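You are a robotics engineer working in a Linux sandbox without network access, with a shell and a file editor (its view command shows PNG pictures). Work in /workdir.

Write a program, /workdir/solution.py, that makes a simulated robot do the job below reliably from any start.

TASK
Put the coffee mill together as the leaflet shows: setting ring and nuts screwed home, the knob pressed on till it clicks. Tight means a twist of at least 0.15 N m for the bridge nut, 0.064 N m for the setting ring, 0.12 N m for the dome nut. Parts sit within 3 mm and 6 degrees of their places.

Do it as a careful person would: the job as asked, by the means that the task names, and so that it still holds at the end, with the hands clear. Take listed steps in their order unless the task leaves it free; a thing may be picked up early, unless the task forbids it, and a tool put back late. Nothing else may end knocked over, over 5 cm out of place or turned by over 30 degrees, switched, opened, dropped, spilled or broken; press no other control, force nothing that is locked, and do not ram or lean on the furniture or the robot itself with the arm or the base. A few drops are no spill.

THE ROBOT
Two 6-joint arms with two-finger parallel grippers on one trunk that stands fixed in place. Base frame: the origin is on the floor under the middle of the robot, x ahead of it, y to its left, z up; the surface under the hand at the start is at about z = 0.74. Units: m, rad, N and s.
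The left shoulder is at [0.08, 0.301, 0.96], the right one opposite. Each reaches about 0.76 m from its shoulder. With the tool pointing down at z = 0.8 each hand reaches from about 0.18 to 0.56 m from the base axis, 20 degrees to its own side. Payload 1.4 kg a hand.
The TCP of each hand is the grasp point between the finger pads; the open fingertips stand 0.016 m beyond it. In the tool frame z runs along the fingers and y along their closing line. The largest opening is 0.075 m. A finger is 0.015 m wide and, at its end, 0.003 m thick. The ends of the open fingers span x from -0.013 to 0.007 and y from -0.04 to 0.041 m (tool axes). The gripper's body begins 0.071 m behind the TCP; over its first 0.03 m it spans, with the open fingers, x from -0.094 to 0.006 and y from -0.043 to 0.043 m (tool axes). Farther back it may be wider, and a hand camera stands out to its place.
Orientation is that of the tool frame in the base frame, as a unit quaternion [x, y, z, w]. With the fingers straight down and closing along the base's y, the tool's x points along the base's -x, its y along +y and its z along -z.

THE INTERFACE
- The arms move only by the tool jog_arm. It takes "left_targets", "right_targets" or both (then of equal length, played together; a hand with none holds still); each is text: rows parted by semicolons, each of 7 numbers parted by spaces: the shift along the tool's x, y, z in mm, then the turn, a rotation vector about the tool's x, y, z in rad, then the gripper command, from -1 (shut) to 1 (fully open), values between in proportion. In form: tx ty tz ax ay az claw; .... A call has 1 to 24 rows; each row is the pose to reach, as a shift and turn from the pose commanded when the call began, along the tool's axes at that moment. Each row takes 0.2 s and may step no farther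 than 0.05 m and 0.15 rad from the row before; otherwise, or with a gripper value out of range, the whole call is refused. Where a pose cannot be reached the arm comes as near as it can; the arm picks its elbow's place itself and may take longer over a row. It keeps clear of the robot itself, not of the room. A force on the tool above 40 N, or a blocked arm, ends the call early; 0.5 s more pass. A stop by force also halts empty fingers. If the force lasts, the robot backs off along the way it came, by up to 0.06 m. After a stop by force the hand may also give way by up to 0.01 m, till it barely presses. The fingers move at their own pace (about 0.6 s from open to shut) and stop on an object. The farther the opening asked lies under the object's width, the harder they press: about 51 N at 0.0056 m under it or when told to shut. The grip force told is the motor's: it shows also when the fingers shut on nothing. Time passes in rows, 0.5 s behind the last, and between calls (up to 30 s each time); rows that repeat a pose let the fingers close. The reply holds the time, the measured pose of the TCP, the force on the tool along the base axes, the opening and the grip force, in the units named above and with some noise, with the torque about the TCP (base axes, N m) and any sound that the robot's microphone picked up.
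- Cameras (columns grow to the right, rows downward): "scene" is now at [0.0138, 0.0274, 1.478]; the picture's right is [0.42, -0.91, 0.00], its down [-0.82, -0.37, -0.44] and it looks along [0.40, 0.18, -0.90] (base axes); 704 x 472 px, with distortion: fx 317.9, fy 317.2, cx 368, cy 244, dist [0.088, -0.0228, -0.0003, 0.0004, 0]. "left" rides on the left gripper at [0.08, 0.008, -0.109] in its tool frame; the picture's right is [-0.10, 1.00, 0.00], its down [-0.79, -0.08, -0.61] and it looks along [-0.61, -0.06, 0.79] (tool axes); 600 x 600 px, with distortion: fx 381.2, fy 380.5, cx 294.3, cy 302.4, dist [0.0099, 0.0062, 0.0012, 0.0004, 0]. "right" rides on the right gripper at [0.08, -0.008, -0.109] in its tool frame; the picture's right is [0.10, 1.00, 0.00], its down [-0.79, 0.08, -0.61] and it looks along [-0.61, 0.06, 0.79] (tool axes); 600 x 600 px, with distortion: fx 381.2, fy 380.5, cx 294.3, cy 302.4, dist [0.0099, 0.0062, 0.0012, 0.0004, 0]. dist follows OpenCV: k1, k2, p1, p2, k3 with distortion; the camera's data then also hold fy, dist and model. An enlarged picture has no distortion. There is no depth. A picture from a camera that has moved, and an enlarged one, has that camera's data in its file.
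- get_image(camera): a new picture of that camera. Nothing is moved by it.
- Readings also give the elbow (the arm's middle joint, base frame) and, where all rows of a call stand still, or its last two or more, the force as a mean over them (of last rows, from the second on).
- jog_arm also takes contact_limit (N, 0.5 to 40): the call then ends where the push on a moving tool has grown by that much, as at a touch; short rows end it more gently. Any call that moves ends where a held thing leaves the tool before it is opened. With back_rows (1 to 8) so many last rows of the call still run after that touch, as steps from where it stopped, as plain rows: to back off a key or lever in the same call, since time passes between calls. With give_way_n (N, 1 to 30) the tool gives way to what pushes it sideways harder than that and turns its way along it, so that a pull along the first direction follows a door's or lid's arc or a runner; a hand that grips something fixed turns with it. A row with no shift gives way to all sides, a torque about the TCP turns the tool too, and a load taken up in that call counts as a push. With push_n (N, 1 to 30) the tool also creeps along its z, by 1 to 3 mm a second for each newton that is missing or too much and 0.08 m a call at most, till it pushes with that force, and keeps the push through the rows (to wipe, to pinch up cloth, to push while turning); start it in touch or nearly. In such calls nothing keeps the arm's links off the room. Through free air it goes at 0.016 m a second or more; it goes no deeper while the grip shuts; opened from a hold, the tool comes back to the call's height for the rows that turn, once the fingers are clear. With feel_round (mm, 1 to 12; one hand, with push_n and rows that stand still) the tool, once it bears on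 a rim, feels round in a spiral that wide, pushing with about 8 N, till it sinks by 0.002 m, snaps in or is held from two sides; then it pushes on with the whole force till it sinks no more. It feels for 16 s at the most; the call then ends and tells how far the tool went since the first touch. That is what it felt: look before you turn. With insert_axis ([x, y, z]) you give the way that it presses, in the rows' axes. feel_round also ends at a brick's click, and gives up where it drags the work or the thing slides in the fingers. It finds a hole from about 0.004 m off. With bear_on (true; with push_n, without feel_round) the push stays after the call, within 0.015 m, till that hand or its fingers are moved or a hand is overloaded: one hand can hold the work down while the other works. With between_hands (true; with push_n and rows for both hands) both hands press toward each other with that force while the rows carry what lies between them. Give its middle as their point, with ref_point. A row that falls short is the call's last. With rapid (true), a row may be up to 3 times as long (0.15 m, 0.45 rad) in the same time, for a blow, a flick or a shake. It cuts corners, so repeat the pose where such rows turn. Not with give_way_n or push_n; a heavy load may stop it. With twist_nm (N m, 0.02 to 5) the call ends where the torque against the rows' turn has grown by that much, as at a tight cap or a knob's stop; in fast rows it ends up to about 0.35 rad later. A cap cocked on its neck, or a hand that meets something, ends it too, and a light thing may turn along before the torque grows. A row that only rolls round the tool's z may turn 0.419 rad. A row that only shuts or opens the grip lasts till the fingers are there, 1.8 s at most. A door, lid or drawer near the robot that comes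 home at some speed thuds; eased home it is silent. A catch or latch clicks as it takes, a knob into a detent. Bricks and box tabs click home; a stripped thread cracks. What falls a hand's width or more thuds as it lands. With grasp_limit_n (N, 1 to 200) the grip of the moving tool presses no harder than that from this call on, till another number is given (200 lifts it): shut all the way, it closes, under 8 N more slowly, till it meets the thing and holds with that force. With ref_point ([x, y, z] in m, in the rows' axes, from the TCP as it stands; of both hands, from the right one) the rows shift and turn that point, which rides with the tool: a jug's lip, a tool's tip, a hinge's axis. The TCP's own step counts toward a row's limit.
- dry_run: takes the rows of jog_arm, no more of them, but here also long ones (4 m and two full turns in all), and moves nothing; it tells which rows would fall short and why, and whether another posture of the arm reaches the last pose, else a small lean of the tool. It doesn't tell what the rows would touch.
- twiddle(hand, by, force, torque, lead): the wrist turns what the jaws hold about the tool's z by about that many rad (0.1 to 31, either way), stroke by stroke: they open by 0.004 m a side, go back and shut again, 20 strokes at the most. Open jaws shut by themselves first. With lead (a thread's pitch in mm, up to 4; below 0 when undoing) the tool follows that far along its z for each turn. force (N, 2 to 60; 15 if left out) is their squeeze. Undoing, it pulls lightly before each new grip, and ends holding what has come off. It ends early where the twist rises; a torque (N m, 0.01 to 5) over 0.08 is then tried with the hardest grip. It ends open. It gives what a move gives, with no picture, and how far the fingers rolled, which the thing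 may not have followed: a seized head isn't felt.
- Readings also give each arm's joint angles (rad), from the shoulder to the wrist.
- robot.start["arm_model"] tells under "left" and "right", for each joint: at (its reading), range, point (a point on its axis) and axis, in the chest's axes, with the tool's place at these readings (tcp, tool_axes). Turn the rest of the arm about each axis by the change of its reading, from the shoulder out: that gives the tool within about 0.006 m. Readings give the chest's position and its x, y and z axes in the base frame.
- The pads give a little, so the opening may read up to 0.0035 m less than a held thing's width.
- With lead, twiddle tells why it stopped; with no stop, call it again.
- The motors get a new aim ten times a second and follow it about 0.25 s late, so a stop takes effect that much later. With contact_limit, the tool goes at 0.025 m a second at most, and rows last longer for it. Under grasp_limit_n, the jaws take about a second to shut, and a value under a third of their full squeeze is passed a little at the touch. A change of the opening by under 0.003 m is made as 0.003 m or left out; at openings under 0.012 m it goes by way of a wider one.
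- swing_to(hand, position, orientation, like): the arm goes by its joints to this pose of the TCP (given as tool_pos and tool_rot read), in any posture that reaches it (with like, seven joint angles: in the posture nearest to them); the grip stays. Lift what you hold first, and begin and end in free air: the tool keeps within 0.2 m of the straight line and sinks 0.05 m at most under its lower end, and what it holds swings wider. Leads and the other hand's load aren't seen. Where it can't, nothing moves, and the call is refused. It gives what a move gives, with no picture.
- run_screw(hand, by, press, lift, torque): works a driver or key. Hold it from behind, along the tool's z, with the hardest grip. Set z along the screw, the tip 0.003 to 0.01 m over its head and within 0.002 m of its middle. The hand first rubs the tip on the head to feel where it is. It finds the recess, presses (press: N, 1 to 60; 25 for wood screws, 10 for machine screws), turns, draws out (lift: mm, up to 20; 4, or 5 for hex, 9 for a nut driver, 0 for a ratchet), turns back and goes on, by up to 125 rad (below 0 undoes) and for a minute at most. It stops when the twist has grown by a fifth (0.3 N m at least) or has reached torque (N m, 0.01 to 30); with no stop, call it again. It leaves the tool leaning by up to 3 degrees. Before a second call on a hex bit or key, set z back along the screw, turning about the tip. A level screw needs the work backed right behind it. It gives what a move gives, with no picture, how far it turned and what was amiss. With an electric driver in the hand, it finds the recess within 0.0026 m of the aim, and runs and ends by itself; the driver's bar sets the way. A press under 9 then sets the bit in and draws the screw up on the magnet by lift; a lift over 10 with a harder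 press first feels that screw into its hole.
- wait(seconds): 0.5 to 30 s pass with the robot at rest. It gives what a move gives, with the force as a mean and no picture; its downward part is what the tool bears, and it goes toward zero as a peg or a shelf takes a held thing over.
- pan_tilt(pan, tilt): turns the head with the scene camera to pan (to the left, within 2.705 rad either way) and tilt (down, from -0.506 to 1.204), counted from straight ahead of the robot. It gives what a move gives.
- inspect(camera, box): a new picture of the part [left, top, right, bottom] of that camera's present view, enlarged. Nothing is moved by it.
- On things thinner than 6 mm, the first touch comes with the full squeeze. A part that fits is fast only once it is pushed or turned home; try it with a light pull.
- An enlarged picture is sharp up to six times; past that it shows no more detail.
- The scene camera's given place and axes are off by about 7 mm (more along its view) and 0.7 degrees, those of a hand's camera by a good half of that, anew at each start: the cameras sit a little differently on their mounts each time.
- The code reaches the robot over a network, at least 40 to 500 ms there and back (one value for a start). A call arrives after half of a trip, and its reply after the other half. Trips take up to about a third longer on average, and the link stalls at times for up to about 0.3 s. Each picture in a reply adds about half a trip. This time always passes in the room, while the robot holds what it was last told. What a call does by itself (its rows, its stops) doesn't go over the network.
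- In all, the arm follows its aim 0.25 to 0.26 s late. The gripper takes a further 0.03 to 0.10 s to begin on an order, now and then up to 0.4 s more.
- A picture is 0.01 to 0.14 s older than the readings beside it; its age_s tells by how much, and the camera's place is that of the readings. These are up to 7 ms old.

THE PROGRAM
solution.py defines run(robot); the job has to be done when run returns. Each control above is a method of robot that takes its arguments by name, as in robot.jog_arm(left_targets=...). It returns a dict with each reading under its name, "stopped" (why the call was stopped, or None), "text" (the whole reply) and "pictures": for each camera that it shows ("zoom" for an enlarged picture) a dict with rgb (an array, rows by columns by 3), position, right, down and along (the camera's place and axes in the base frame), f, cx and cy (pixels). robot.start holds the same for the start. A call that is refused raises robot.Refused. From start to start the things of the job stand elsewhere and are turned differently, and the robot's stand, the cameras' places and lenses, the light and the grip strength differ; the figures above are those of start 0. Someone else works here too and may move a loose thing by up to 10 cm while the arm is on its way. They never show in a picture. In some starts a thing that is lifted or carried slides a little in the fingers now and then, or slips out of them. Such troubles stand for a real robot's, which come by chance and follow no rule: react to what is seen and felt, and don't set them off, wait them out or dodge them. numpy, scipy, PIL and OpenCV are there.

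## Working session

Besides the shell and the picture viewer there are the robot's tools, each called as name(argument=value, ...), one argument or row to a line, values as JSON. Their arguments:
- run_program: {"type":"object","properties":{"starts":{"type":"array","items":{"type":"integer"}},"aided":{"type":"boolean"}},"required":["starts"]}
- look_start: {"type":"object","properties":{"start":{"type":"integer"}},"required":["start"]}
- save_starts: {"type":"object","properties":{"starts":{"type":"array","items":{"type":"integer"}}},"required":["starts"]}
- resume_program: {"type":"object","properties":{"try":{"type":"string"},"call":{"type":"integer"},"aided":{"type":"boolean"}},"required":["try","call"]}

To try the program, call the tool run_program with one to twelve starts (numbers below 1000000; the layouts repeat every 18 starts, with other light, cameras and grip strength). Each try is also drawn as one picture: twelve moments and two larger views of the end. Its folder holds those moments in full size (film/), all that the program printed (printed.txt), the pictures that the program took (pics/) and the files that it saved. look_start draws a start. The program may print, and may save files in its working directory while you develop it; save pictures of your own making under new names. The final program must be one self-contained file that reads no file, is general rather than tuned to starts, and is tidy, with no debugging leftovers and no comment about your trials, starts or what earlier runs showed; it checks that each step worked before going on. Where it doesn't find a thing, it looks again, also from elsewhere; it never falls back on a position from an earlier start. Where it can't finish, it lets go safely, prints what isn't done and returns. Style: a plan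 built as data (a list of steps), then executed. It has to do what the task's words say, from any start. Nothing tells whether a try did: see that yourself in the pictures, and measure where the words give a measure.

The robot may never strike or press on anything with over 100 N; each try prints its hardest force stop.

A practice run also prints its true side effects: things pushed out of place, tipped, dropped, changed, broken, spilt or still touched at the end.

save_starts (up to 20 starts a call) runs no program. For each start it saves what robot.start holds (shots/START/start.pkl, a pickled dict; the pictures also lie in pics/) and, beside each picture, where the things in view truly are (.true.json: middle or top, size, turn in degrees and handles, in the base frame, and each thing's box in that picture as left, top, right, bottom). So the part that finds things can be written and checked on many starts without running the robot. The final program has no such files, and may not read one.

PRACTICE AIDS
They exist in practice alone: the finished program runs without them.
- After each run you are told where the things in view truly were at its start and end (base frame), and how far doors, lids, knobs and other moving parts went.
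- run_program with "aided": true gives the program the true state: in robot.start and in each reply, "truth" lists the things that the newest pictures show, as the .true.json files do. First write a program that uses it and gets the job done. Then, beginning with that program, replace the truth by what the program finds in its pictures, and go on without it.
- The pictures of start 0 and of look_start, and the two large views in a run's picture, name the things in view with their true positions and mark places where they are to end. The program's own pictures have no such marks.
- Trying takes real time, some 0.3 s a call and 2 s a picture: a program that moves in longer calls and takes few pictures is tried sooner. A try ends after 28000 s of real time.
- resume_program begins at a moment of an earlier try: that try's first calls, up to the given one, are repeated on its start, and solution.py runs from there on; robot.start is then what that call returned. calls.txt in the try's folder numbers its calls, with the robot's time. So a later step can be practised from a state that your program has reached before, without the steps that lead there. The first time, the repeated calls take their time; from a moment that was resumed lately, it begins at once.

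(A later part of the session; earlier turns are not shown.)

View /tmp/m.png

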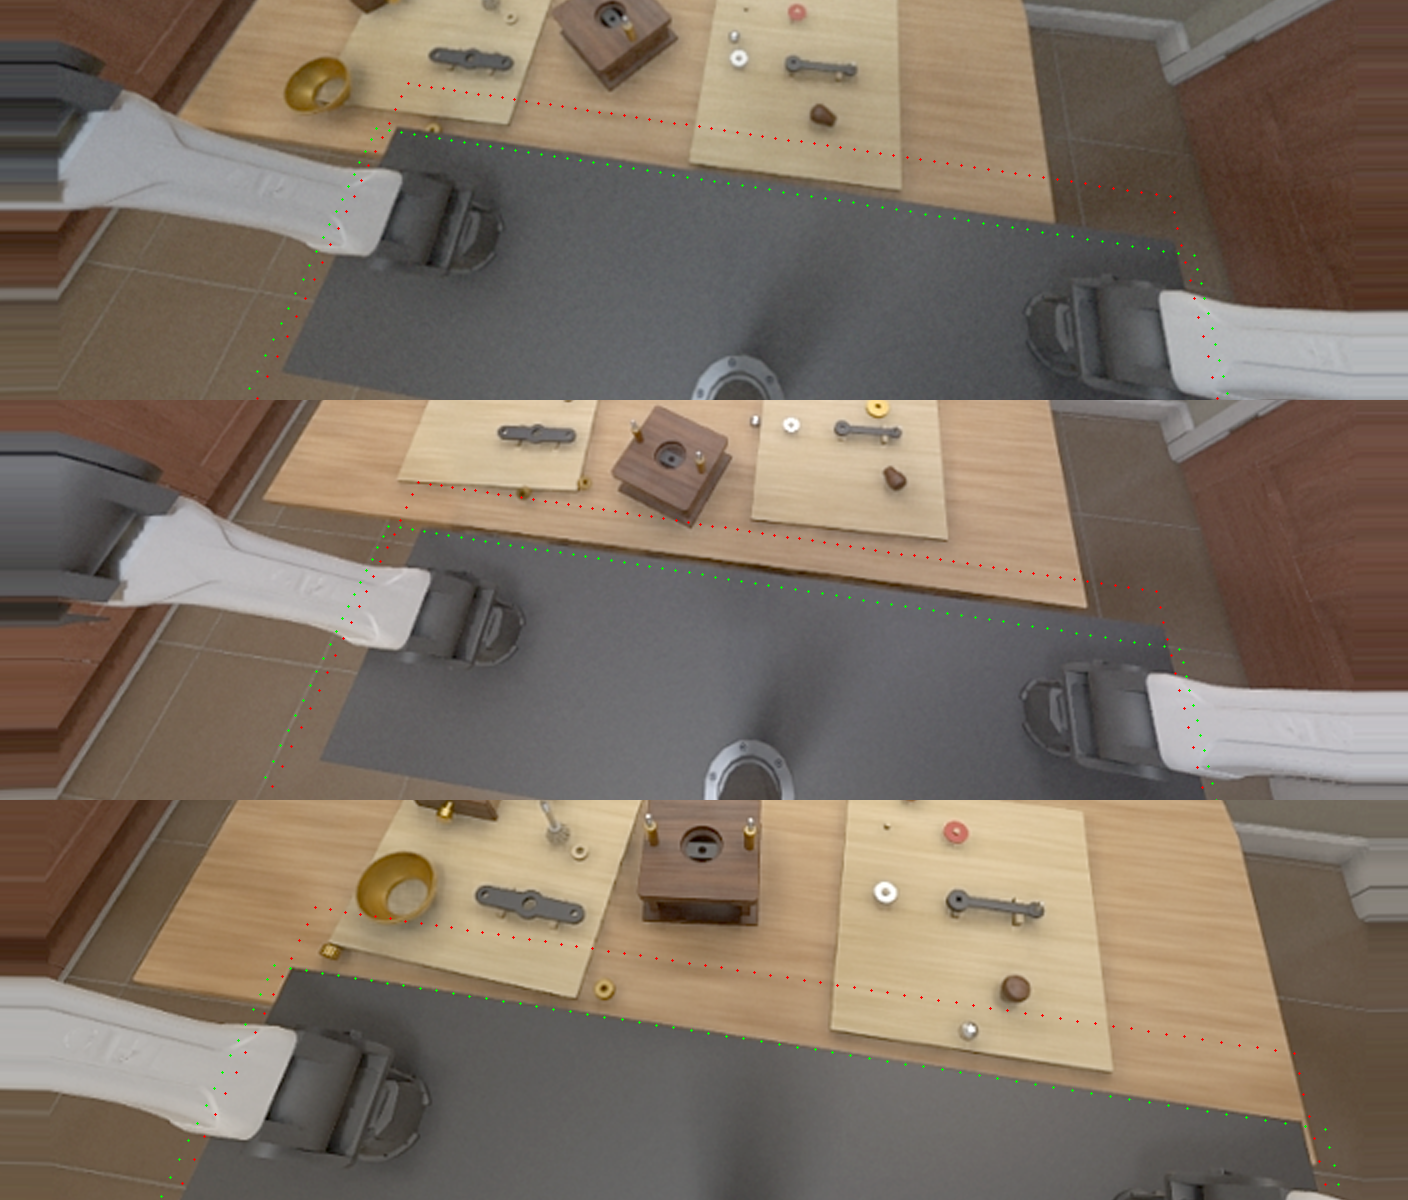

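```bash
cd /workdir && for f in runs/03[1-6]*/log.txt; do s=$(grep -c "SLIDE?" $f); o=$(grep "slipped out" $f | sed 's/TROUBLE the//; s/has slipped.*//' | awk '{$2="";print}' | tr '\n' ';'); k=$(grep "SLIDE?" $f | sed 's/.*SLIDE? //' | uniq -c | awk '{printf "%s%s ",substr($2,1,5),$1}'); echo "$(basename $(dirname $f)) $s [$k] $o"; done | cut -c1-170
```

```text
031_start126 5 [drawe1 bush1 lock2 crank1 ] 
031_start127 1 [knob1 ] 
031_start128 5 [case1 bridg1 thrus1 lock2 ] 
031_start129 7 [case2 drawe5 ] 72  case;
031_start130 0 [] 
031_start131 1 [funne1 ] 
031_start132 2 [case1 bush1 ] 
031_start133 9 [case1 drawe3 funne2 bridg1 bush1 bridg1 ] 
032_start122 6 [case6 ] 
032_start125 2 [case2 ] 
032_start129 2 [case2 ] 
032_start134 3 [case3 ] 
033_start122 0 [] 
033_start134 0 [] 
035_start135 6 [spind2 bridg1 bridg1 bridg2 ] 
035_start136 5 [drawe2 bridg1 thrus1 lock1 ] 
035_start137 6 [drawe2 bridg1 lock2 dome1 ] 
035_start138 5 [drawe1 bridg1 lock2 crank1 ] 
035_start139 3 [spind3 ] 179  drawer;1028  spindle;
035_start140 7 [bridg1 bush1 bridg1 thrus1 lock1 dome2 ] 873  setting ring;
035_start141 4 [drawe1 lock1 dome2 ] 658  setting ring;
035_start142 4 [bush1 thrus1 crank1 dome1 ] 
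035_start143 7 [drawe1 funne1 bridg1 lock1 crank1 dome2 ] 
035_start144 9 [drawe1 funne1 thrus2 setti2 lock1 crank1 dome1 ] 150  ring burr;1077  lock washer;
036_start145 0 [] 
036_start146 1 [drawe1 ] 
036_start147 6 [bush1 crank1 dome3 knob1 ] 
036_start148 6 [drawe1 bridg2 bridg2 thrus1 ] 
036_start149 16 [drawe1 spind12 bridg1 setti1 dome1 ] 
036_start150 8 [ring1 funne1 thrus1 setti1 crank2 dome2 ] 
036_start151 3 [drawe1 bridg1 dome1 ] 
036_start152 3 [dome3 ] 
036_start153 2 [dome2 ] 
036_start156 5 [drawe1 lock1 dome3 ] 1225  dome nut;1277  dome nut;
036_start157 0 [] 
```

```bash
cd /workdir; wc -l src/*; cat src/42_hand.py src/65_rig.py
```

```text
    12 src/00_head.py
    89 src/10_geometry.py
    99 src/20_mesh.py
   183 src/30_view.py
    80 src/35_kinematics.py
    82 src/40_shapes.py
    61 src/42_hand.py
    29 src/45_rest.py
   102 src/50_belief.py
   130 src/55_match.py
   100 src/60_arm.py
   132 src/62_world.py
   202 src/65_rig.py
   145 src/70_eyes.py
   207 src/72_search.py
   124 src/75_holds.py
   134 src/77_route.py
   131 src/78_finder.py
   138 src/80_hands.py
   320 src/85_mill.py
   236 src/87_screw.py
    67 src/90_plan.py
  2803 total
# ---------------------------------------------------------------- the hand and what it takes up (tool axes)

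TIP, WIDEST, MOTOR = 0.016, 0.075, 0.062
# The way from the hand's camera to the fingertips.
SIGHT = np.array([-0.555, 0.0, 0.832])
# Sections of a finger in mm: z, far edge, near edge, inner bevel, thickness at the near and far edge, bevel's start.
FINGER = np.array([(-71, -94, 7.2, 5, 25, 25, -17), (-60, -94, 7.2, 5, 25, 25, -17), (-52, -73, 7.8, 4.7, 21.4, 23.2, -17),
                   (-41, -50, 7.2, 2.6, 18.5, 19.5, -14), (-28, -36.8, 7.2, 2.2, 13, 13.7, -8.3),
                   (-11, -25.6, 6.8, 1.2, 6.3, 6.3, 0.3), (0, -19, 6.5, 0.5, 4.8, 4.5, 5.9),
                   (14.8, -6.3, 6.4, 0.7, 2.2, 2.2, 6), (16, -3.5, 4.8, 0.1, 1.3, 1.8, 3.5)], float)
# Boxes (low and high corner): palm, wrist motors, the camera's strut, the camera.
HOUSINGS = np.array([[(-95, -45, -101), (7, 45, -71)], [(-76, -32, -200), (-12, 32, -101)],
                     [(-20, -15, -130), (80, 15, -104)], [(70, -24, -135), (103, 24, -101)]]) * MM
PLATE = Shape([('black', block(-100, 150, -450, 450, 803, 866))])
PALM = Shape([('black', block(-95, 8, -58, 58, -101, -68))])
SHELL = Shape([('black', block(*(box / MM).T.ravel())) for box in HOUSINGS])
LINKS = [(radius, Shape([('black', lathe([(0, -40), (radius / MM, -40), (radius / MM, length / MM + 40),
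                                          (0, length / MM + 40)], 8))]))
         for radius, length in ((0.05, UPPER_ARM), (0.045, norm(FOREARM)), (0.042, WRIST), (0.04, MOTOR))]


def link_ends(hand, q):
    """The ends of the upper arm, the forearm, the wrist and the motor that stands out from it."""
    _, points, axes = skeleton(hand, q)
    return zip(points[1:5], [*points[2:5], points[4] - MOTOR * axes[4]])


def fingers_shape(opening):
    sections = [np.array([(far, 0), (start, 0), (near, bevel), (near, thick), (far, thick_far)]) + (0, opening / 2 / MM)
                for _, far, near, bevel, thick, thick_far, start in FINGER]
    return Shape([('black', capped(*(level((s * (1, side))[::side], z) for s, z in zip(sections, FINGER[:, 0]))))
                  for side in (-1, 1)])


def box_distance(points, low, high):
    return np.linalg.norm(np.maximum(np.maximum(low - points, points - high), 0), axis=-1)


def finger_distance(points, opening):
    """About how far points (tool axes) are from the fingers."""
    x, y, z = points.T
    far, thick = (np.interp(z, FINGER[:, 0] * MM, FINGER[:, k] * MM) for k in (1, 5))
    across = np.abs(y) - opening / 2
    outside = [np.maximum(z - TIP, -0.071 - z), np.maximum((far - x) * 0.72, x - 0.007),
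               np.maximum(-across, (across - thick) * 0.95)]
    return np.linalg.norm(np.maximum(outside, 0), axis=0) + np.minimum(np.max(outside, 0), 0)


def hand_corners(opening):
    """Points on the fingers' edges, and the corners of the housings."""
    z = np.array([16, 14.8, 8, 0, -11, -28, -44, -60])
    far, near, thick = (np.interp(z, FINGER[:, 0], FINGER[:, k]) for k in (1, 2, 5))
    fingers = [np.c_[x, side * (opening / 2 / MM + y), z] * MM for x in (far, near) for y in (0 * z, thick) for side in (-1, 1)]
    boxes = [(x, y, z) for box in HOUSINGS for x in box[:, 0] for y in box[:, 1] for z in box[:, 2]]
    return np.vstack(fingers), np.array(boxes)


def off_plate(T, opening):
    """How far the gripper is from the robot's own plate. The robot stops where its readings say 10 mm."""
    fingers, boxes = hand_corners(opening)
    return box_distance(apply(T, np.vstack([fingers, boxes[:16]])), PLATE.low, PLATE.high).min()
# ---------------------------------------------------------------- driving the robot

class Trouble(Exception):
    """A step has not gone as it should."""


class Rig:
    """The robot's controls, with the joints' friction made up for."""

    def __init__(self, robot, world):
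        self.robot, self.world = robot, world
        self.reply = robot.start
        self.heard = ''

    def call(self, control, **arguments):
        try:
            reply = getattr(self.robot, control)(**arguments)
        except self.robot.Refused as refusal:
            raise Trouble(f'{control} was refused: {refusal}') from refusal
        self.reply = reply
        self.heard += str(reply.get('heard', ''))
        self.take_readings()
        return reply

    def clicked(self):
        return 'snap' in self.heard or 'click' in self.heard

    def fell_short(self):
        return any('out of reach' in key for key in self.reply)

    def take_readings(self):
        for hand, arm in self.world.arms.items():
            told = forward(hand, joint_angles(hand, self.reply[hand + '_joint angles']))
            arm.read(pose(told[:3, :3], self.reply[hand + '_tool_pos']))
            arm.opening = self.reply[hand + '_width']

    def anchor(self, arm):
        """Rows count from the robot's own aim, which it does not tell. Set that aim to where the arm stands."""
        aim = forward(arm.hand, arm.q + arm.sag(arm.q))
        with contextlib.suppress(Trouble):
            self.call('swing_to', hand=arm.hand, position=aim[:3, 3].tolist(), like=self.reply[arm.hand + '_joint angles'],
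                      orientation=Rotation.from_matrix(aim[:3, :3]).as_quat().tolist())
            arm.aim = aim
            self.take_readings()

    def command(self, arm, aims, **options):
        """Play these commanded joint angles, a row each. Tells whether all were played."""
        rows = [arm.aim]
        for q in aims:
            aim = forward(arm.hand, q + arm.sag(q))
            step = gap(rows[-1], aim)
            count = int(max(norm(step[:3]) / 0.048, norm(step[3:]) / 0.146) / (3 if options.get('rapid') else 1)) + 1
            rows += [nudged(aim, step * ((k + 1) / count - 1)) for k in range(count)]
        for k in range(1, len(rows), 24):
            chunk = rows[k:k + 24]
            steps = [inv(arm.aim) @ T for T in chunk]
            text = ';'.join(' '.join(f'{v:.5f}' for v in (*step[:3, 3] / MM, *rotvec(step[:3, :3]), arm.asked / WIDEST * 2 - 1))
                            for step in steps)
            reply = self.call('jog_arm', **{arm.hand + '_targets': text}, **options)
            whole = not reply['stopped'] and not self.fell_short()
            arm.aim = chunk[-1] if whole else forward(arm.hand, arm.q + arm.sag(arm.q))
            self.take_readings()
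            if 'blocked' in (reply['stopped'] or ''):
                raise Trouble(f'the {arm.hand} arm is blocked')
            if not whole:
                return False
        return True

    def follow(self, arm, path, pace=1.0, **options):
        """Move the joints through a path of readings, easing in and out."""
        path = np.vstack([arm.q, path])
        lengths = np.maximum(np.linalg.norm(np.diff(path, axis=0) * LEVERS, axis=1) / 0.035,
                             np.abs(np.diff(path, axis=0)).max(1) / 0.125) / pace
        along = np.r_[0, np.cumsum(lengths + 1e-9)]
        count = int(np.ceil(along[-1] + 1.5 * min(along[-1], 1.5)))
        speeds = np.minimum(np.minimum(np.arange(count), np.arange(count)[::-1]) + 1, 3)
        marks = np.cumsum(speeds) / speeds.sum() * along[-1]
        rows = np.array([np.interp(marks, along, joint) for joint in path.T]).T
        aims, lead, last = [], np.clip(arm.lead, -STICKING / 2, STICKING / 2), arm.q
        for q in rows:
            moves = np.abs(q - last) > 0.0018
            lead = np.where(moves, np.sign(q - last) * STICKING, lead)
            last = np.where(moves, q, last)
            aims.append(last + lead)
        return self.command(arm, aims, **options)

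    def nudge(self, arm, change):
        """Turn the joints by a little, first taking up their friction."""
        way = np.sign(change) * (np.abs(change) > 0.001)
        lead = np.where(way, way * np.maximum(way * arm.lead, 0.7 * STICKING) + 0.8 * change,
                        np.clip(arm.lead, -STICKING / 2, STICKING / 2))
        return self.command(arm, [arm.q + lead])

    def settle(self, arm, goal, point=pose(), tolerances=(0.55 * MM, 0.55 * MM, 1.3 * MM, 0.017, 0.017, 0.025)):
        """Bring a frame that rides with the tool to the goal. The wrist does the finest part of it."""
        weights = 1 / np.array(tolerances)
        for _ in range(7):
            T = arm.T
            miss = gap(T @ point, goal) * weights
            if np.abs(miss).max() < 1:
                return True
            J = jacobian(arm.hand, arm.q)
            J[:3] -= skew((T @ point - T)[:3, 3]) @ J[3:]
            J = J * weights[:, None]
            for reluctance in ((60, 1e4, 1e4, 30, 30, 30), (20, 20, 20, 10, 10, 10)):
                change = np.linalg.solve(J.T @ J + spread(reluctance), J.T @ miss)
                if np.abs(miss - J @ change).max() < 0.75:
                    break
            self.nudge(arm, change)
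        return False

    def glide(self, arm, *goals, pace=0.6, **options):
        """Move the tool in straight lines."""
        path, T = [], arm.T
        for goal in goals:
            step = gap(T, goal)
            count = int(max(norm(step[:3]) / 0.012, norm(step[3:]) / 0.1)) + 1
            path += [arm.nearest(nudged(T, step * (k + 1) / count)) for k in range(count)]
            T = goal
        return self.follow(arm, path, pace, **options)

    def press(self, arm, force, rest=None, rows=3):
        """Lean on what the tool touches with this force (N), from where it stands or from the readings rest."""
        rest = arm.q if rest is None else rest
        torques = jacobian(arm.hand, rest)[:3].T @ force
        aim, last = rest + torques / STIFFNESS + STICKING * np.tanh(torques / STIFFNESS / STICKING), arm.q + arm.lead
        return self.command(arm, np.linspace(last, aim, rows + 1)[1:])

    def relax(self, arm):
        """Stop leaning on anything."""
        self.command(arm, np.linspace(arm.q + arm.lead, arm.q, 3)[1:])

    def grip(self, arm, opening, squeeze=200, relaxed=False):
        """Set the fingers' opening, or shut them with that force."""
        if relaxed:
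            self.relax(arm)
        arm.asked = min(opening, WIDEST)
        self.command(arm, [arm.q + arm.lead], grasp_limit_n=squeeze)

    def travel(self, arm, q, opening=None):
        """Go to these readings by a free way: straight if that is clear, else over the top."""
        world, hand = self.world, arm.hand
        self.anchor(arm)
        obstacles = world.obstacles(arm)
        error = inv(forward(hand, arm.q)) @ arm.T, inv(forward(hand, q)) @ arm.frame(q).T
        wide = max(arm.opening, opening or 0)

        def room(q, share):
            T = forward(hand, q) @ nudged(error[0], gap(*error) * share)
            gaps = world.clearance(hand, T, wide, obstacles)
            return min(*gaps, world.load_clearance(arm.load.shape, T @ arm.load.local, obstacles) if arm.load else 1)

        def shortfall(path):
            steps = [np.linspace(a, b, int(np.abs((b - a) * LEVERS).sum() / 0.015) + 2)[1:] for a, b in zip(path, path[1:])]
            steps = np.vstack(steps)
            ends = np.minimum(*(np.abs((steps - end) * LEVERS).sum(1) * 0.2 + least
                                for end, least in zip((path[0], path[-1]), at_ends)))
            worst = 0.0
            for k in np.argsort(np.abs(np.arange(len(steps)) - len(steps) / 2)):
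                worst = max(worst, min(0.025, ends[k]) - room(steps[k], k / len(steps)))
                if worst >= best[0]:
                    break
            return worst

        at_ends = room(arm.q, 0) - 0.002, room(q, 1) - 0.002
        best = (0.02, None)
        for path in self.ways(hand, arm.q, q):
            best = min(best, (shortfall(path), path), key=first)
            if best[0] <= 0:
                break
        if best[0] > 0.012:
            raise Trouble(f'no free way for the {hand} arm')
        arm.asked = arm.asked if opening is None else min(opening, WIDEST)
        if not self.follow(arm, best[1][1:], 0.8 if arm.load else 1.1) or np.abs(arm.lead).max() > 0.07:
            self.relax(arm)
            raise Trouble(f'the {hand} arm was stopped on its way')

    @staticmethod
    def ways(hand, start, end):
        """Paths between two sets of joint angles, from the most direct to the most cautious."""
        def raised(q, height, inward):
            T = forward(hand, q)
            out = unit((T[:3, 3] - foot(hand)) * (1, 1, 0))
            T[:3, 3] += UP * max(height - T[2, 3], 0) - out * inward
            lifted = inverse(hand, T)
            return np.clip(lifted, LIMITS[:, 0] + 0.06, LIMITS[:, 1] - 0.06)

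        yield [start, end]
        for inward in (0.0, 0.07, 0.15):
            for height in (0.84, 0.89, 0.94, 0.99, 1.04):
                up, over = raised(start, height, inward), raised(end, height, inward)
                yield [start, up, over, end]
                yield [start, raised(start, height, 0), up, np.r_[over[0], up[1:]], over, raised(end, height, 0), end]

    def park(self, arm):
        """Fold an arm away to its own side, out of the head's view. What it holds stays over the table."""
        q = np.array([-SIDES[arm.hand] * 1.6, 0.35, 1.4, 1.3, 0.0, 0.0])
        if arm.load:
            x, y, _ = self.world[arm.hand + ' board'].T[:3, 3] - foot(arm.hand)
            q = np.array([np.arctan2(y, x), 0.55, 1.25, 1.25, 0.0, arm.q[5]])
        if np.abs(q - arm.q).max() > 0.1:
            self.travel(arm, q)
```

```bash
cd /workdir; cat src/62_world.py src/75_holds.py src/35_kinematics.py
```

```text
# ---------------------------------------------------------------- the things on the table

class Body:
    """A thing whose pose is kept within its parent: the room (None), the arm that holds it, or the case."""

    def __init__(self, name, kind, belief):
        self.name, self.kind, self.belief = name, kind, belief
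        self.shape = SHAPES[kind]
        self.cloud = self.shape.cloud()
        if kind in BOARDS:
            self.cloud = self.cloud[self.cloud[:, 2] > BOARD]
        self.parent, self.known, self.missed_at = None, False, []

    def frame(self):
        return self.belief.follow(self.parent.frame() if self.parent else self.belief.fixed(pose()), self.name)

    @property
    def T(self):
        return self.frame().T

    @property
    def local(self):
        return self.belief.values[self.name]

    def put(self, T, doubt, parent=None):
        self.belief.put(self.name, T, doubt)
        self.parent, self.known = parent, True

    def hand_to(self, parent):
        frame = self.frame()
        self.belief.replace(self.name, frame.seen_from(parent.frame()) if parent else frame)
        self.parent = parent

    def respin(self, by):
        """Count the turn of a round body from elsewhere."""
        self.belief.values[self.name] = self.local @ turn(z=by)

    def sink(self, by):
        self.belief.values[self.name] = shift(z=-by) @ self.local

    def unsettle(self, shifts, turns, about=None):
        """It may have moved by about this much (m, rad) along its parent's axes, turning about a point of its own."""
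        point = self.local[:3, :3] @ (self.shape.centre if about is None else about)
        self.belief.blur(self.name, about_point(point, shifts, turns))

    def level_at(self, height, deviation=0.2 * MM):
        """It is known to stand upright at this height within its parent."""
        frame = self.belief.follow(self.belief.fixed(pose()), self.name)
        self.belief.observe(frame.J[2:5], np.r_[height - frame.T[2, 3], rotvec(swing(frame.T[:3, 2], UP))[:2]],
                            (deviation, 0.004, 0.004))


class World:
    """The arms, the things and the room between them."""

    def __init__(self, start):
        self.belief = Belief()
        self.arms = {hand: Arm(hand, start, self.belief) for hand in SIDES}
        self.bodies = {name: Body(name, name.rstrip(' 12'), self.belief) for name in NAMES}
        self.belief.put('scene camera', pose(), spread(5 * MM, 5 * MM, 9 * MM, [0.01] * 3))

    def __getitem__(self, name):
        return self.bodies[name]

    def other(self, arm):
        return next(other for other in self.arms.values() if other is not arm)

    def known(self, *apart):
        return [body for body in self.bodies.values() if body.known and getattr(body.parent, 'known', True) and body not in apart]

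    def floor(self, points, margin=0.002):
        """Height of the table or board under the points; a board counts from margin outside its edges."""
        height = np.full(points.shape[:-1], TABLE)
        for board in (self[name] for name in BOARDS if self[name].known):
            within = np.abs(apply(inv(board.local), points)[..., :2]) < board.shape.high[:2] + margin
            height[within.all(-1)] = TABLE + BOARD
        return height

    def inland(self, points):
        """How far points are within the outline of both boards, where the table is sure to be."""
        corners = np.vstack([apply(self[name].T, self[name].shape.corners)[:, :2] for name in BOARDS])
        sides = ConvexHull(corners).equations
        return -(points[..., :2] @ sides[:, :2].T + sides[:, 2]).max(-1)

    def elbow_room(self, points, *apart):
        """How far points are from the nearest thing, seen from above."""
        things = np.vstack([apply(body.T, body.cloud) for body in self.known(*apart)])
        return cKDTree(things[:, :2]).query(points[..., :2])[0]

    def keep_above_floor(self, body):
        """A body that seems sunk into the table or a board lies that much higher."""
        points = apply(body.T, body.shape.corners)
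        sunk = (self.floor(points, -0.003) - points[:, 2]).max()
        if sunk > 0.0015 and body.kind not in FACING:
            self.belief.observe(body.frame().J[2:3], np.array([sunk]), [0.0015])
            body.unsettle(1.5 * MM, 0)

    def obstacles(self, arm, *apart, arms=True):
        """Points on all that an arm must keep clear of, other than the table and the boards' tops."""
        clouds = [apply(body.T, body.cloud) for body in self.known(arm.load, *apart)]
        clouds += [other.skin() for other in self.arms.values() if arms and other is not arm]
        edges = [np.linspace((PLATE.high[0], -0.45, z), (PLATE.high[0], 0.45, z), 60) for z in (0.81, 0.84, 0.866)]
        return np.vstack(clouds + edges)

    def headroom(self, tools, opening):
        """How far the fingers and the housings are above the table, for one tool pose or many."""
        rooms = []
        for corners in hand_corners(opening):
            points = corners @ np.swapaxes(tools[..., :3, :3], -1, -2) + tools[..., None, :3, 3]
            room = np.minimum(points[..., 2] - self.floor(points), box_distance(points, PLATE.low, PLATE.high) - 0.002)
            rooms.append(room.min(-1))
        return rooms

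    def clearance(self, hand, T, opening, obstacles, floor=True):
        """The least gap around the fingers, and around the rest of the arm, with the tool at T."""
        fingers, rest = self.headroom(T, opening)
        fingers = fingers if floor else 1.0
        near = apply(inv(T), obstacles[((obstacles - apply(T, (0, 0, -0.09))) ** 2).sum(1) < 0.19 ** 2])
        fingers = finger_distance(near[near[:, 2] > -0.1], opening).min(initial=fingers)
        near = near[near[:, 2] < -0.03]
        rest = min(box_distance(near, *box).min(initial=rest) for box in HOUSINGS)
        for (radius, _), (a, b) in list(zip(LINKS, link_ends(hand, inverse(hand, T))))[1:]:
            tall = obstacles[obstacles[:, 2] > min(a[2], b[2]) - 0.08] - a
            along = np.clip(tall @ (b - a) / norm(b - a) ** 2, 0, 1)
            rest = min(np.linalg.norm(tall - np.outer(along, b - a), axis=1).min(initial=1), b[2] - TABLE - BOARD,
                       rest + radius) - radius
        return fingers, rest

    def load_clearance(self, shape, T, obstacles):
        corners = apply(T, shape.corners)
        near = obstacles[((obstacles - apply(T, shape.centre)) ** 2).sum(1) < (shape.radius + 0.05) ** 2]
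        return box_distance(apply(inv(T), near), shape.low, shape.high).min(initial=(corners[:, 2] - self.floor(corners)).min())
# ---------------------------------------------------------------- ways to hold a thing

DOWN = pose(np.diag([-1.0, 1.0, -1.0]))


class Grip:
    """A way to pinch a body. The fingers close along the y axis of place and reach depth (mm) beyond it."""

    def __init__(self, body, place, width, depth, pitch, cost):
        self.place, self.width, self.misses = place, width * MM, 0
        self.tool = place @ turn(y=pitch) @ DOWN @ shift(z=depth * MM - TIP)
        self.opening = min(self.width + 0.014, WIDEST)
        points = apply(inv(self.tool), body.cloud)
        self.back = min(TIP - points[:, 2].min() + 0.022, 0.065)
        self.room = min(finger_distance(points, self.opening).min(), *(box_distance(points, *box).min() / 3 for box in HOUSINGS))
        self.cost = cost + 2 * short_of(self.room, 0.005)


def short_of(value, enough):
    return np.maximum(1 - value / enough, 0) ** 2


def grips_for(body, kind=None):
    """Grips at each of a body's places, from above and pitched by up to the most. The first depth is the best."""
    grips = [Grip(body, pose(rot(way), np.array(at) * MM), width, depth, pitch, cost + 0.25 * rank)
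             for places, width, depths, most, cost in PINCHES[kind or body.kind] for at, way in places
             for rank, depth in enumerate(depths) for pitch in np.radians(np.arange(-180, 180, 10)) if abs(pitch) <= most]
    return [grip for grip in grips if grip.room > 0.001]


def on_axis(*heights):
    return [((0, 0, height), (0, 0, 0)) for height in heights]


def both_ways(*places):
    return [(at, rotvec(rot(way) @ rot((0, 0, half)))) for at, way in places for half in (0, np.pi)]


# Where each thing is pinched: places (point and turn), width and depths in mm, the most pitch, and a cost.
PINCHES = {
    'case': [(both_ways(*(((x, 0, 96), (0, 0, np.pi / 2)) for x in (-51, 51))), 11.6, (14,), 0.55, 0)],
    'drawer': [(both_ways(*(((x, -98.1, 37), (0, 0, 0)) for x in (-23, 23))), 7.2, (10,), 0.9, 0),
               (both_ways(*(((x, -52, 31), (0, 0, np.pi / 2)) for x in (-41.4, 41.4))), 4.8, (10,), 0.9, 0.5),
               (both_ways(((0, -2.4, 31), (0, 0, 0))), 4.8, (10,), 0.9, 0.5)],
    'before the drawer': [(both_ways(((0, -136.4, 24), (0, 0, 0))), 0.0, (6,), 0.9, 0)],
    'ring burr': [(on_axis(14.5), 43.8, (3.5,), 4, 0), (on_axis(12), 43.8, (5,), 4, 0.6)],
    'spindle': [(on_axis(76), 7.8, (14,), 4, 0), (on_axis(54), 7.8, (5, 3.5), 4, 0.3)],
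    'funnel': [(both_ways(((0, 37.2, 30), (-0.535, 0, 0))), 3.0, (9,), 0.9, 0)],
    'bridge': [(both_ways(((0, 0, 4), (0, 0, 0))), 31.7, (6, 3), 0.9, 0)],
    'bush': [(on_axis(11), 21.8, (3.5, 1.5, -0.5), 4, 0)],
    'bridge nut': [(on_axis(6.5), 19.2, (4.8, 3, 1, -1), 4, 0)],
    'thrust washer': [(on_axis(1), 28.0, (3.5, 0.8), 0.9, 0)],
    'setting ring': [(on_axis(5), 35.0, (3.5, 2, 0), 4, 0)],
    'lock washer': [(on_axis(1), 23.8, (3.0, 0.8), 0.9, 0)],
    'crank': [(both_ways(((0, 0, 6.5), (0, 0, 0))), 23.6, (3, 1), 0.9, 0)],
    'dome nut': [(on_axis(7.5), 17.2, (5, 3, 1, -1), 4, 0)],
    'knob': [(on_axis(22), 27.2, (7, 4), 4, 0)],
}


def levelled(T):
    """The pose turned about its own z until its y is level."""
    return T @ turn(z=np.arctan2(T[2, 1], T[2, 0])) if abs(T[2, 2]) < 0.9995 else T


def beyond(value, limit, scale):
    return (np.maximum(value - limit, 0) / scale) ** 2


class Station:
    """Where a body is taken up or let go: any of the poses will do, each at its cost. It comes or leaves along way (m).

    Fine work wants an upright tool, a view from above, and a bent elbow, since a stretched arm moves jerkily.
    Where only so many of the first poses are stable, a body that is let go in another drops into one of those."""

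    def __init__(self, poses, way=UP * 0.03, cost=0.0, fine=False, stable=None):
        self.poses, self.way, self.cost, self.fine, self.stable = np.array(poses), way, cost, fine, stable


class Holds:
    """What it costs an arm to hold a body at a station, by pose and grip. Obstacles are heeded only when needed."""

    def __init__(self, world, arm, station, grips, obstacles):
        self.world, self.arm, self.station, self.grips, self.obstacles = world, arm, station, grips, obstacles
        self.tools = station.poses[:, None] @ np.array([grip.tool for grip in grips])
        joints = np.array([inverse(arm.hand, shift(*way) @ self.tools) for way in (0 * UP, station.way)])
        room, elbow = leeway(joints).min(0), joints[..., 2].min(0)
        lean = np.arccos(np.clip(-self.tools[..., 2, 2], -1, 1))
        lowest = (self.tools[..., 2, :3] @ np.vstack(hand_corners(0.0)).T).min(-1) + self.tools[..., 2, 3]
        costs = np.add.outer(station.cost, [grip.cost for grip in grips]) + 0.8 * lean ** 2 + 2 * short_of(room, 0.25)
        costs += (8 if station.fine else 2) * short_of(elbow - LIMITS[2, 0], 1.0)
        if station.fine:
            sight = np.arccos(np.clip(-self.tools[..., 2, :3] @ SIGHT, -1, 1))
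            costs += np.where(lean < 1, beyond(lean, 0.45, 0.1) + beyond(sight, 0.85, 0.1), np.inf)
        for T in arm.shunned:
            apart = inv(T) @ self.tools - pose()
            costs += 4 * short_of(np.linalg.norm(apart * (1, 1, 1, 4), axis=(-2, -1)), 1.5)
        self.costs = np.where((room > 0.01) & (lowest > TABLE), costs, np.inf)
        self.checked = np.zeros(self.costs.shape, bool)

    def check(self, at):
        """Add to one hold what its lack of room costs. The others grow a little less promising."""
        world, arm, T, grip = self.world, self.arm, self.tools[at], self.grips[at[1]]
        self.checked[at] = True
        self.costs[~self.checked] += 0.01
        least = np.array([min(world.headroom(T, opening)[0] for opening in (grip.opening, grip.width)), 1, 1, 1, 1])
        stops = T, T @ shift(z=-0.3 * grip.back), T @ shift(z=-grip.back), shift(*self.station.way) @ T
        for stop, opening in [(stop, grip.opening) for stop in stops] + [(T, grip.width + 0.003)]:
            q, gaps = arm.solve(stop), world.clearance(arm.hand, stop, opening, self.obstacles, floor=False)
            least[1:] = np.minimum(least[1:], (*gaps, leeway(q), off_plate(forward(arm.hand, q), opening)))
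            if (least < (-0.0015, 0.0003, 0.006, 0.015, 0.013)).any():
                self.costs[at] = np.inf
                return
        self.costs[at] += short_of(least, np.array([0.0015, 0.006, 0.03, 0.15, 0.03])) @ (1, 1.5, 3, 2, 6)
        self.costs[at] += 8 * (least[0] < 0.0002)

    def best(self):
        """The index of the cheapest hold, or None."""
        while np.isfinite(self.costs.min()):
            at = np.unravel_index(self.costs.argmin(), self.costs.shape)
            if self.checked[at]:
                return at
            self.check(at)
        return None
# ---------------------------------------------------------------- the arm's geometry

SIDES = {'left': -1.0, 'right': 1.0}
UPPER_ARM, FOREARM, WRIST = 0.264, np.array([-0.06, 0.245]), 0.074
TCP = np.array([0.044, 0.0, 0.1663])
LIMITS = np.array([(-1.9, 1.9), (-0.7, 2.05), (0.45, 2.8), (-1.535, 1.535), (-1.535, 1.535), (-2.059, 2.059)])


def foot(hand):
    return np.array([0.06, -0.3 * SIDES[hand], 0.96])


def about(axis, angles):
    """Rotations about x, y or z (0, 1, 2) by each of the angles."""
    i, j = (axis + 1) % 3, (axis + 2) % 3
    R = np.zeros(np.shape(angles) + (3, 3))
    R[..., axis, axis] = 1
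    R[..., i, i] = R[..., j, j] = np.cos(angles)
    R[..., j, i] = np.sin(angles)
    R[..., i, j] = -R[..., j, i]
    return R


def skeleton(hand, q):
    """The tool's pose, and a point on each joint's axis with the axis itself."""
    links = ((0, 0, 0), (0.02, 0, 0), (0, 0, UPPER_ARM), (FOREARM[0], 0, FOREARM[1]), (0, 0, WRIST), (0, 0, 0))
    R, p, points, axes = np.eye(3), foot(hand), [], []
    for link, axis, value in zip(links, (2, 1, 1, 1, 0, 2), q):
        p = p + R @ link
        R = R @ about(axis, value)
        points.append(p)
        axes.append(R[:, axis])
    return pose(R, p + R @ TCP), np.array(points), np.array(axes)


def forward(hand, q):
    return skeleton(hand, q)[0]


def jacobian(hand, q):
    T, points, axes = skeleton(hand, q)
    return np.vstack([np.cross(axes, T[:3, 3] - points).T, axes.T])


def inverse(hand, T):
    """Joint angles, elbow up, for one tool pose or many. Out of reach the arm is stretched past its limit."""
    R = T[..., :3, :3]
    wrist = T[..., :3, 3] - R @ TCP - foot(hand)
    yaw = np.arctan2(wrist[..., 1], wrist[..., 0])
    R = about(2, -yaw) @ R
    pitch = np.arctan2(R[..., 0, 2], R[..., 2, 2]) % (2 * np.pi)
    out = np.hypot(wrist[..., 0], wrist[..., 1]) - 0.02 - WRIST * np.sin(pitch)
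    up = wrist[..., 2] - WRIST * np.cos(pitch)
    fore = norm(FOREARM)
    bend = np.arccos(np.clip((out ** 2 + up ** 2 - UPPER_ARM ** 2 - fore ** 2) / (2 * UPPER_ARM * fore), -1, 1))
    shoulder = np.arctan2(out, up) - np.arctan2(fore * np.sin(bend), UPPER_ARM + fore * np.cos(bend))
    elbow = bend - np.arctan2(*FOREARM)
    return np.stack([yaw, shoulder, elbow, pitch - shoulder - elbow, -np.arcsin(np.clip(R[..., 1, 2], -1, 1)),
                     np.arctan2(R[..., 1, 0], R[..., 1, 1])], -1)


def leeway(q):
    """How far the joints are from their limits."""
    return np.minimum(q - LIMITS[:, 0], LIMITS[:, 1] - q).min(-1)


def joint_angles(hand, readings):
    """The joints' readings, counted alike for both arms."""
    yaw, shoulder, _, elbow, pitch, sway, roll = readings
    side = SIDES[hand]
    return np.array([side * yaw, shoulder, elbow, pitch, side * (sway - np.pi / 2), side * roll])


def weight_torques(hand, q):
    """What the links' weight does to each joint (N m)."""
    T, points, axes = skeleton(hand, q)
    centres = np.array([points[0], points[1:3].mean(0), points[2:4].mean(0), points[4], points[5],
                        apply(T, (-0.035, 0, -0.09))])
    weights = -9.81 * np.array([0, 1.47, 0.98, 0.47, 0.4, 0.8])[:, None] * UP
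    return np.array([axes[j] @ np.cross(centres[j:] - points[j], weights[j:]).sum(0) for j in range(6)])
```

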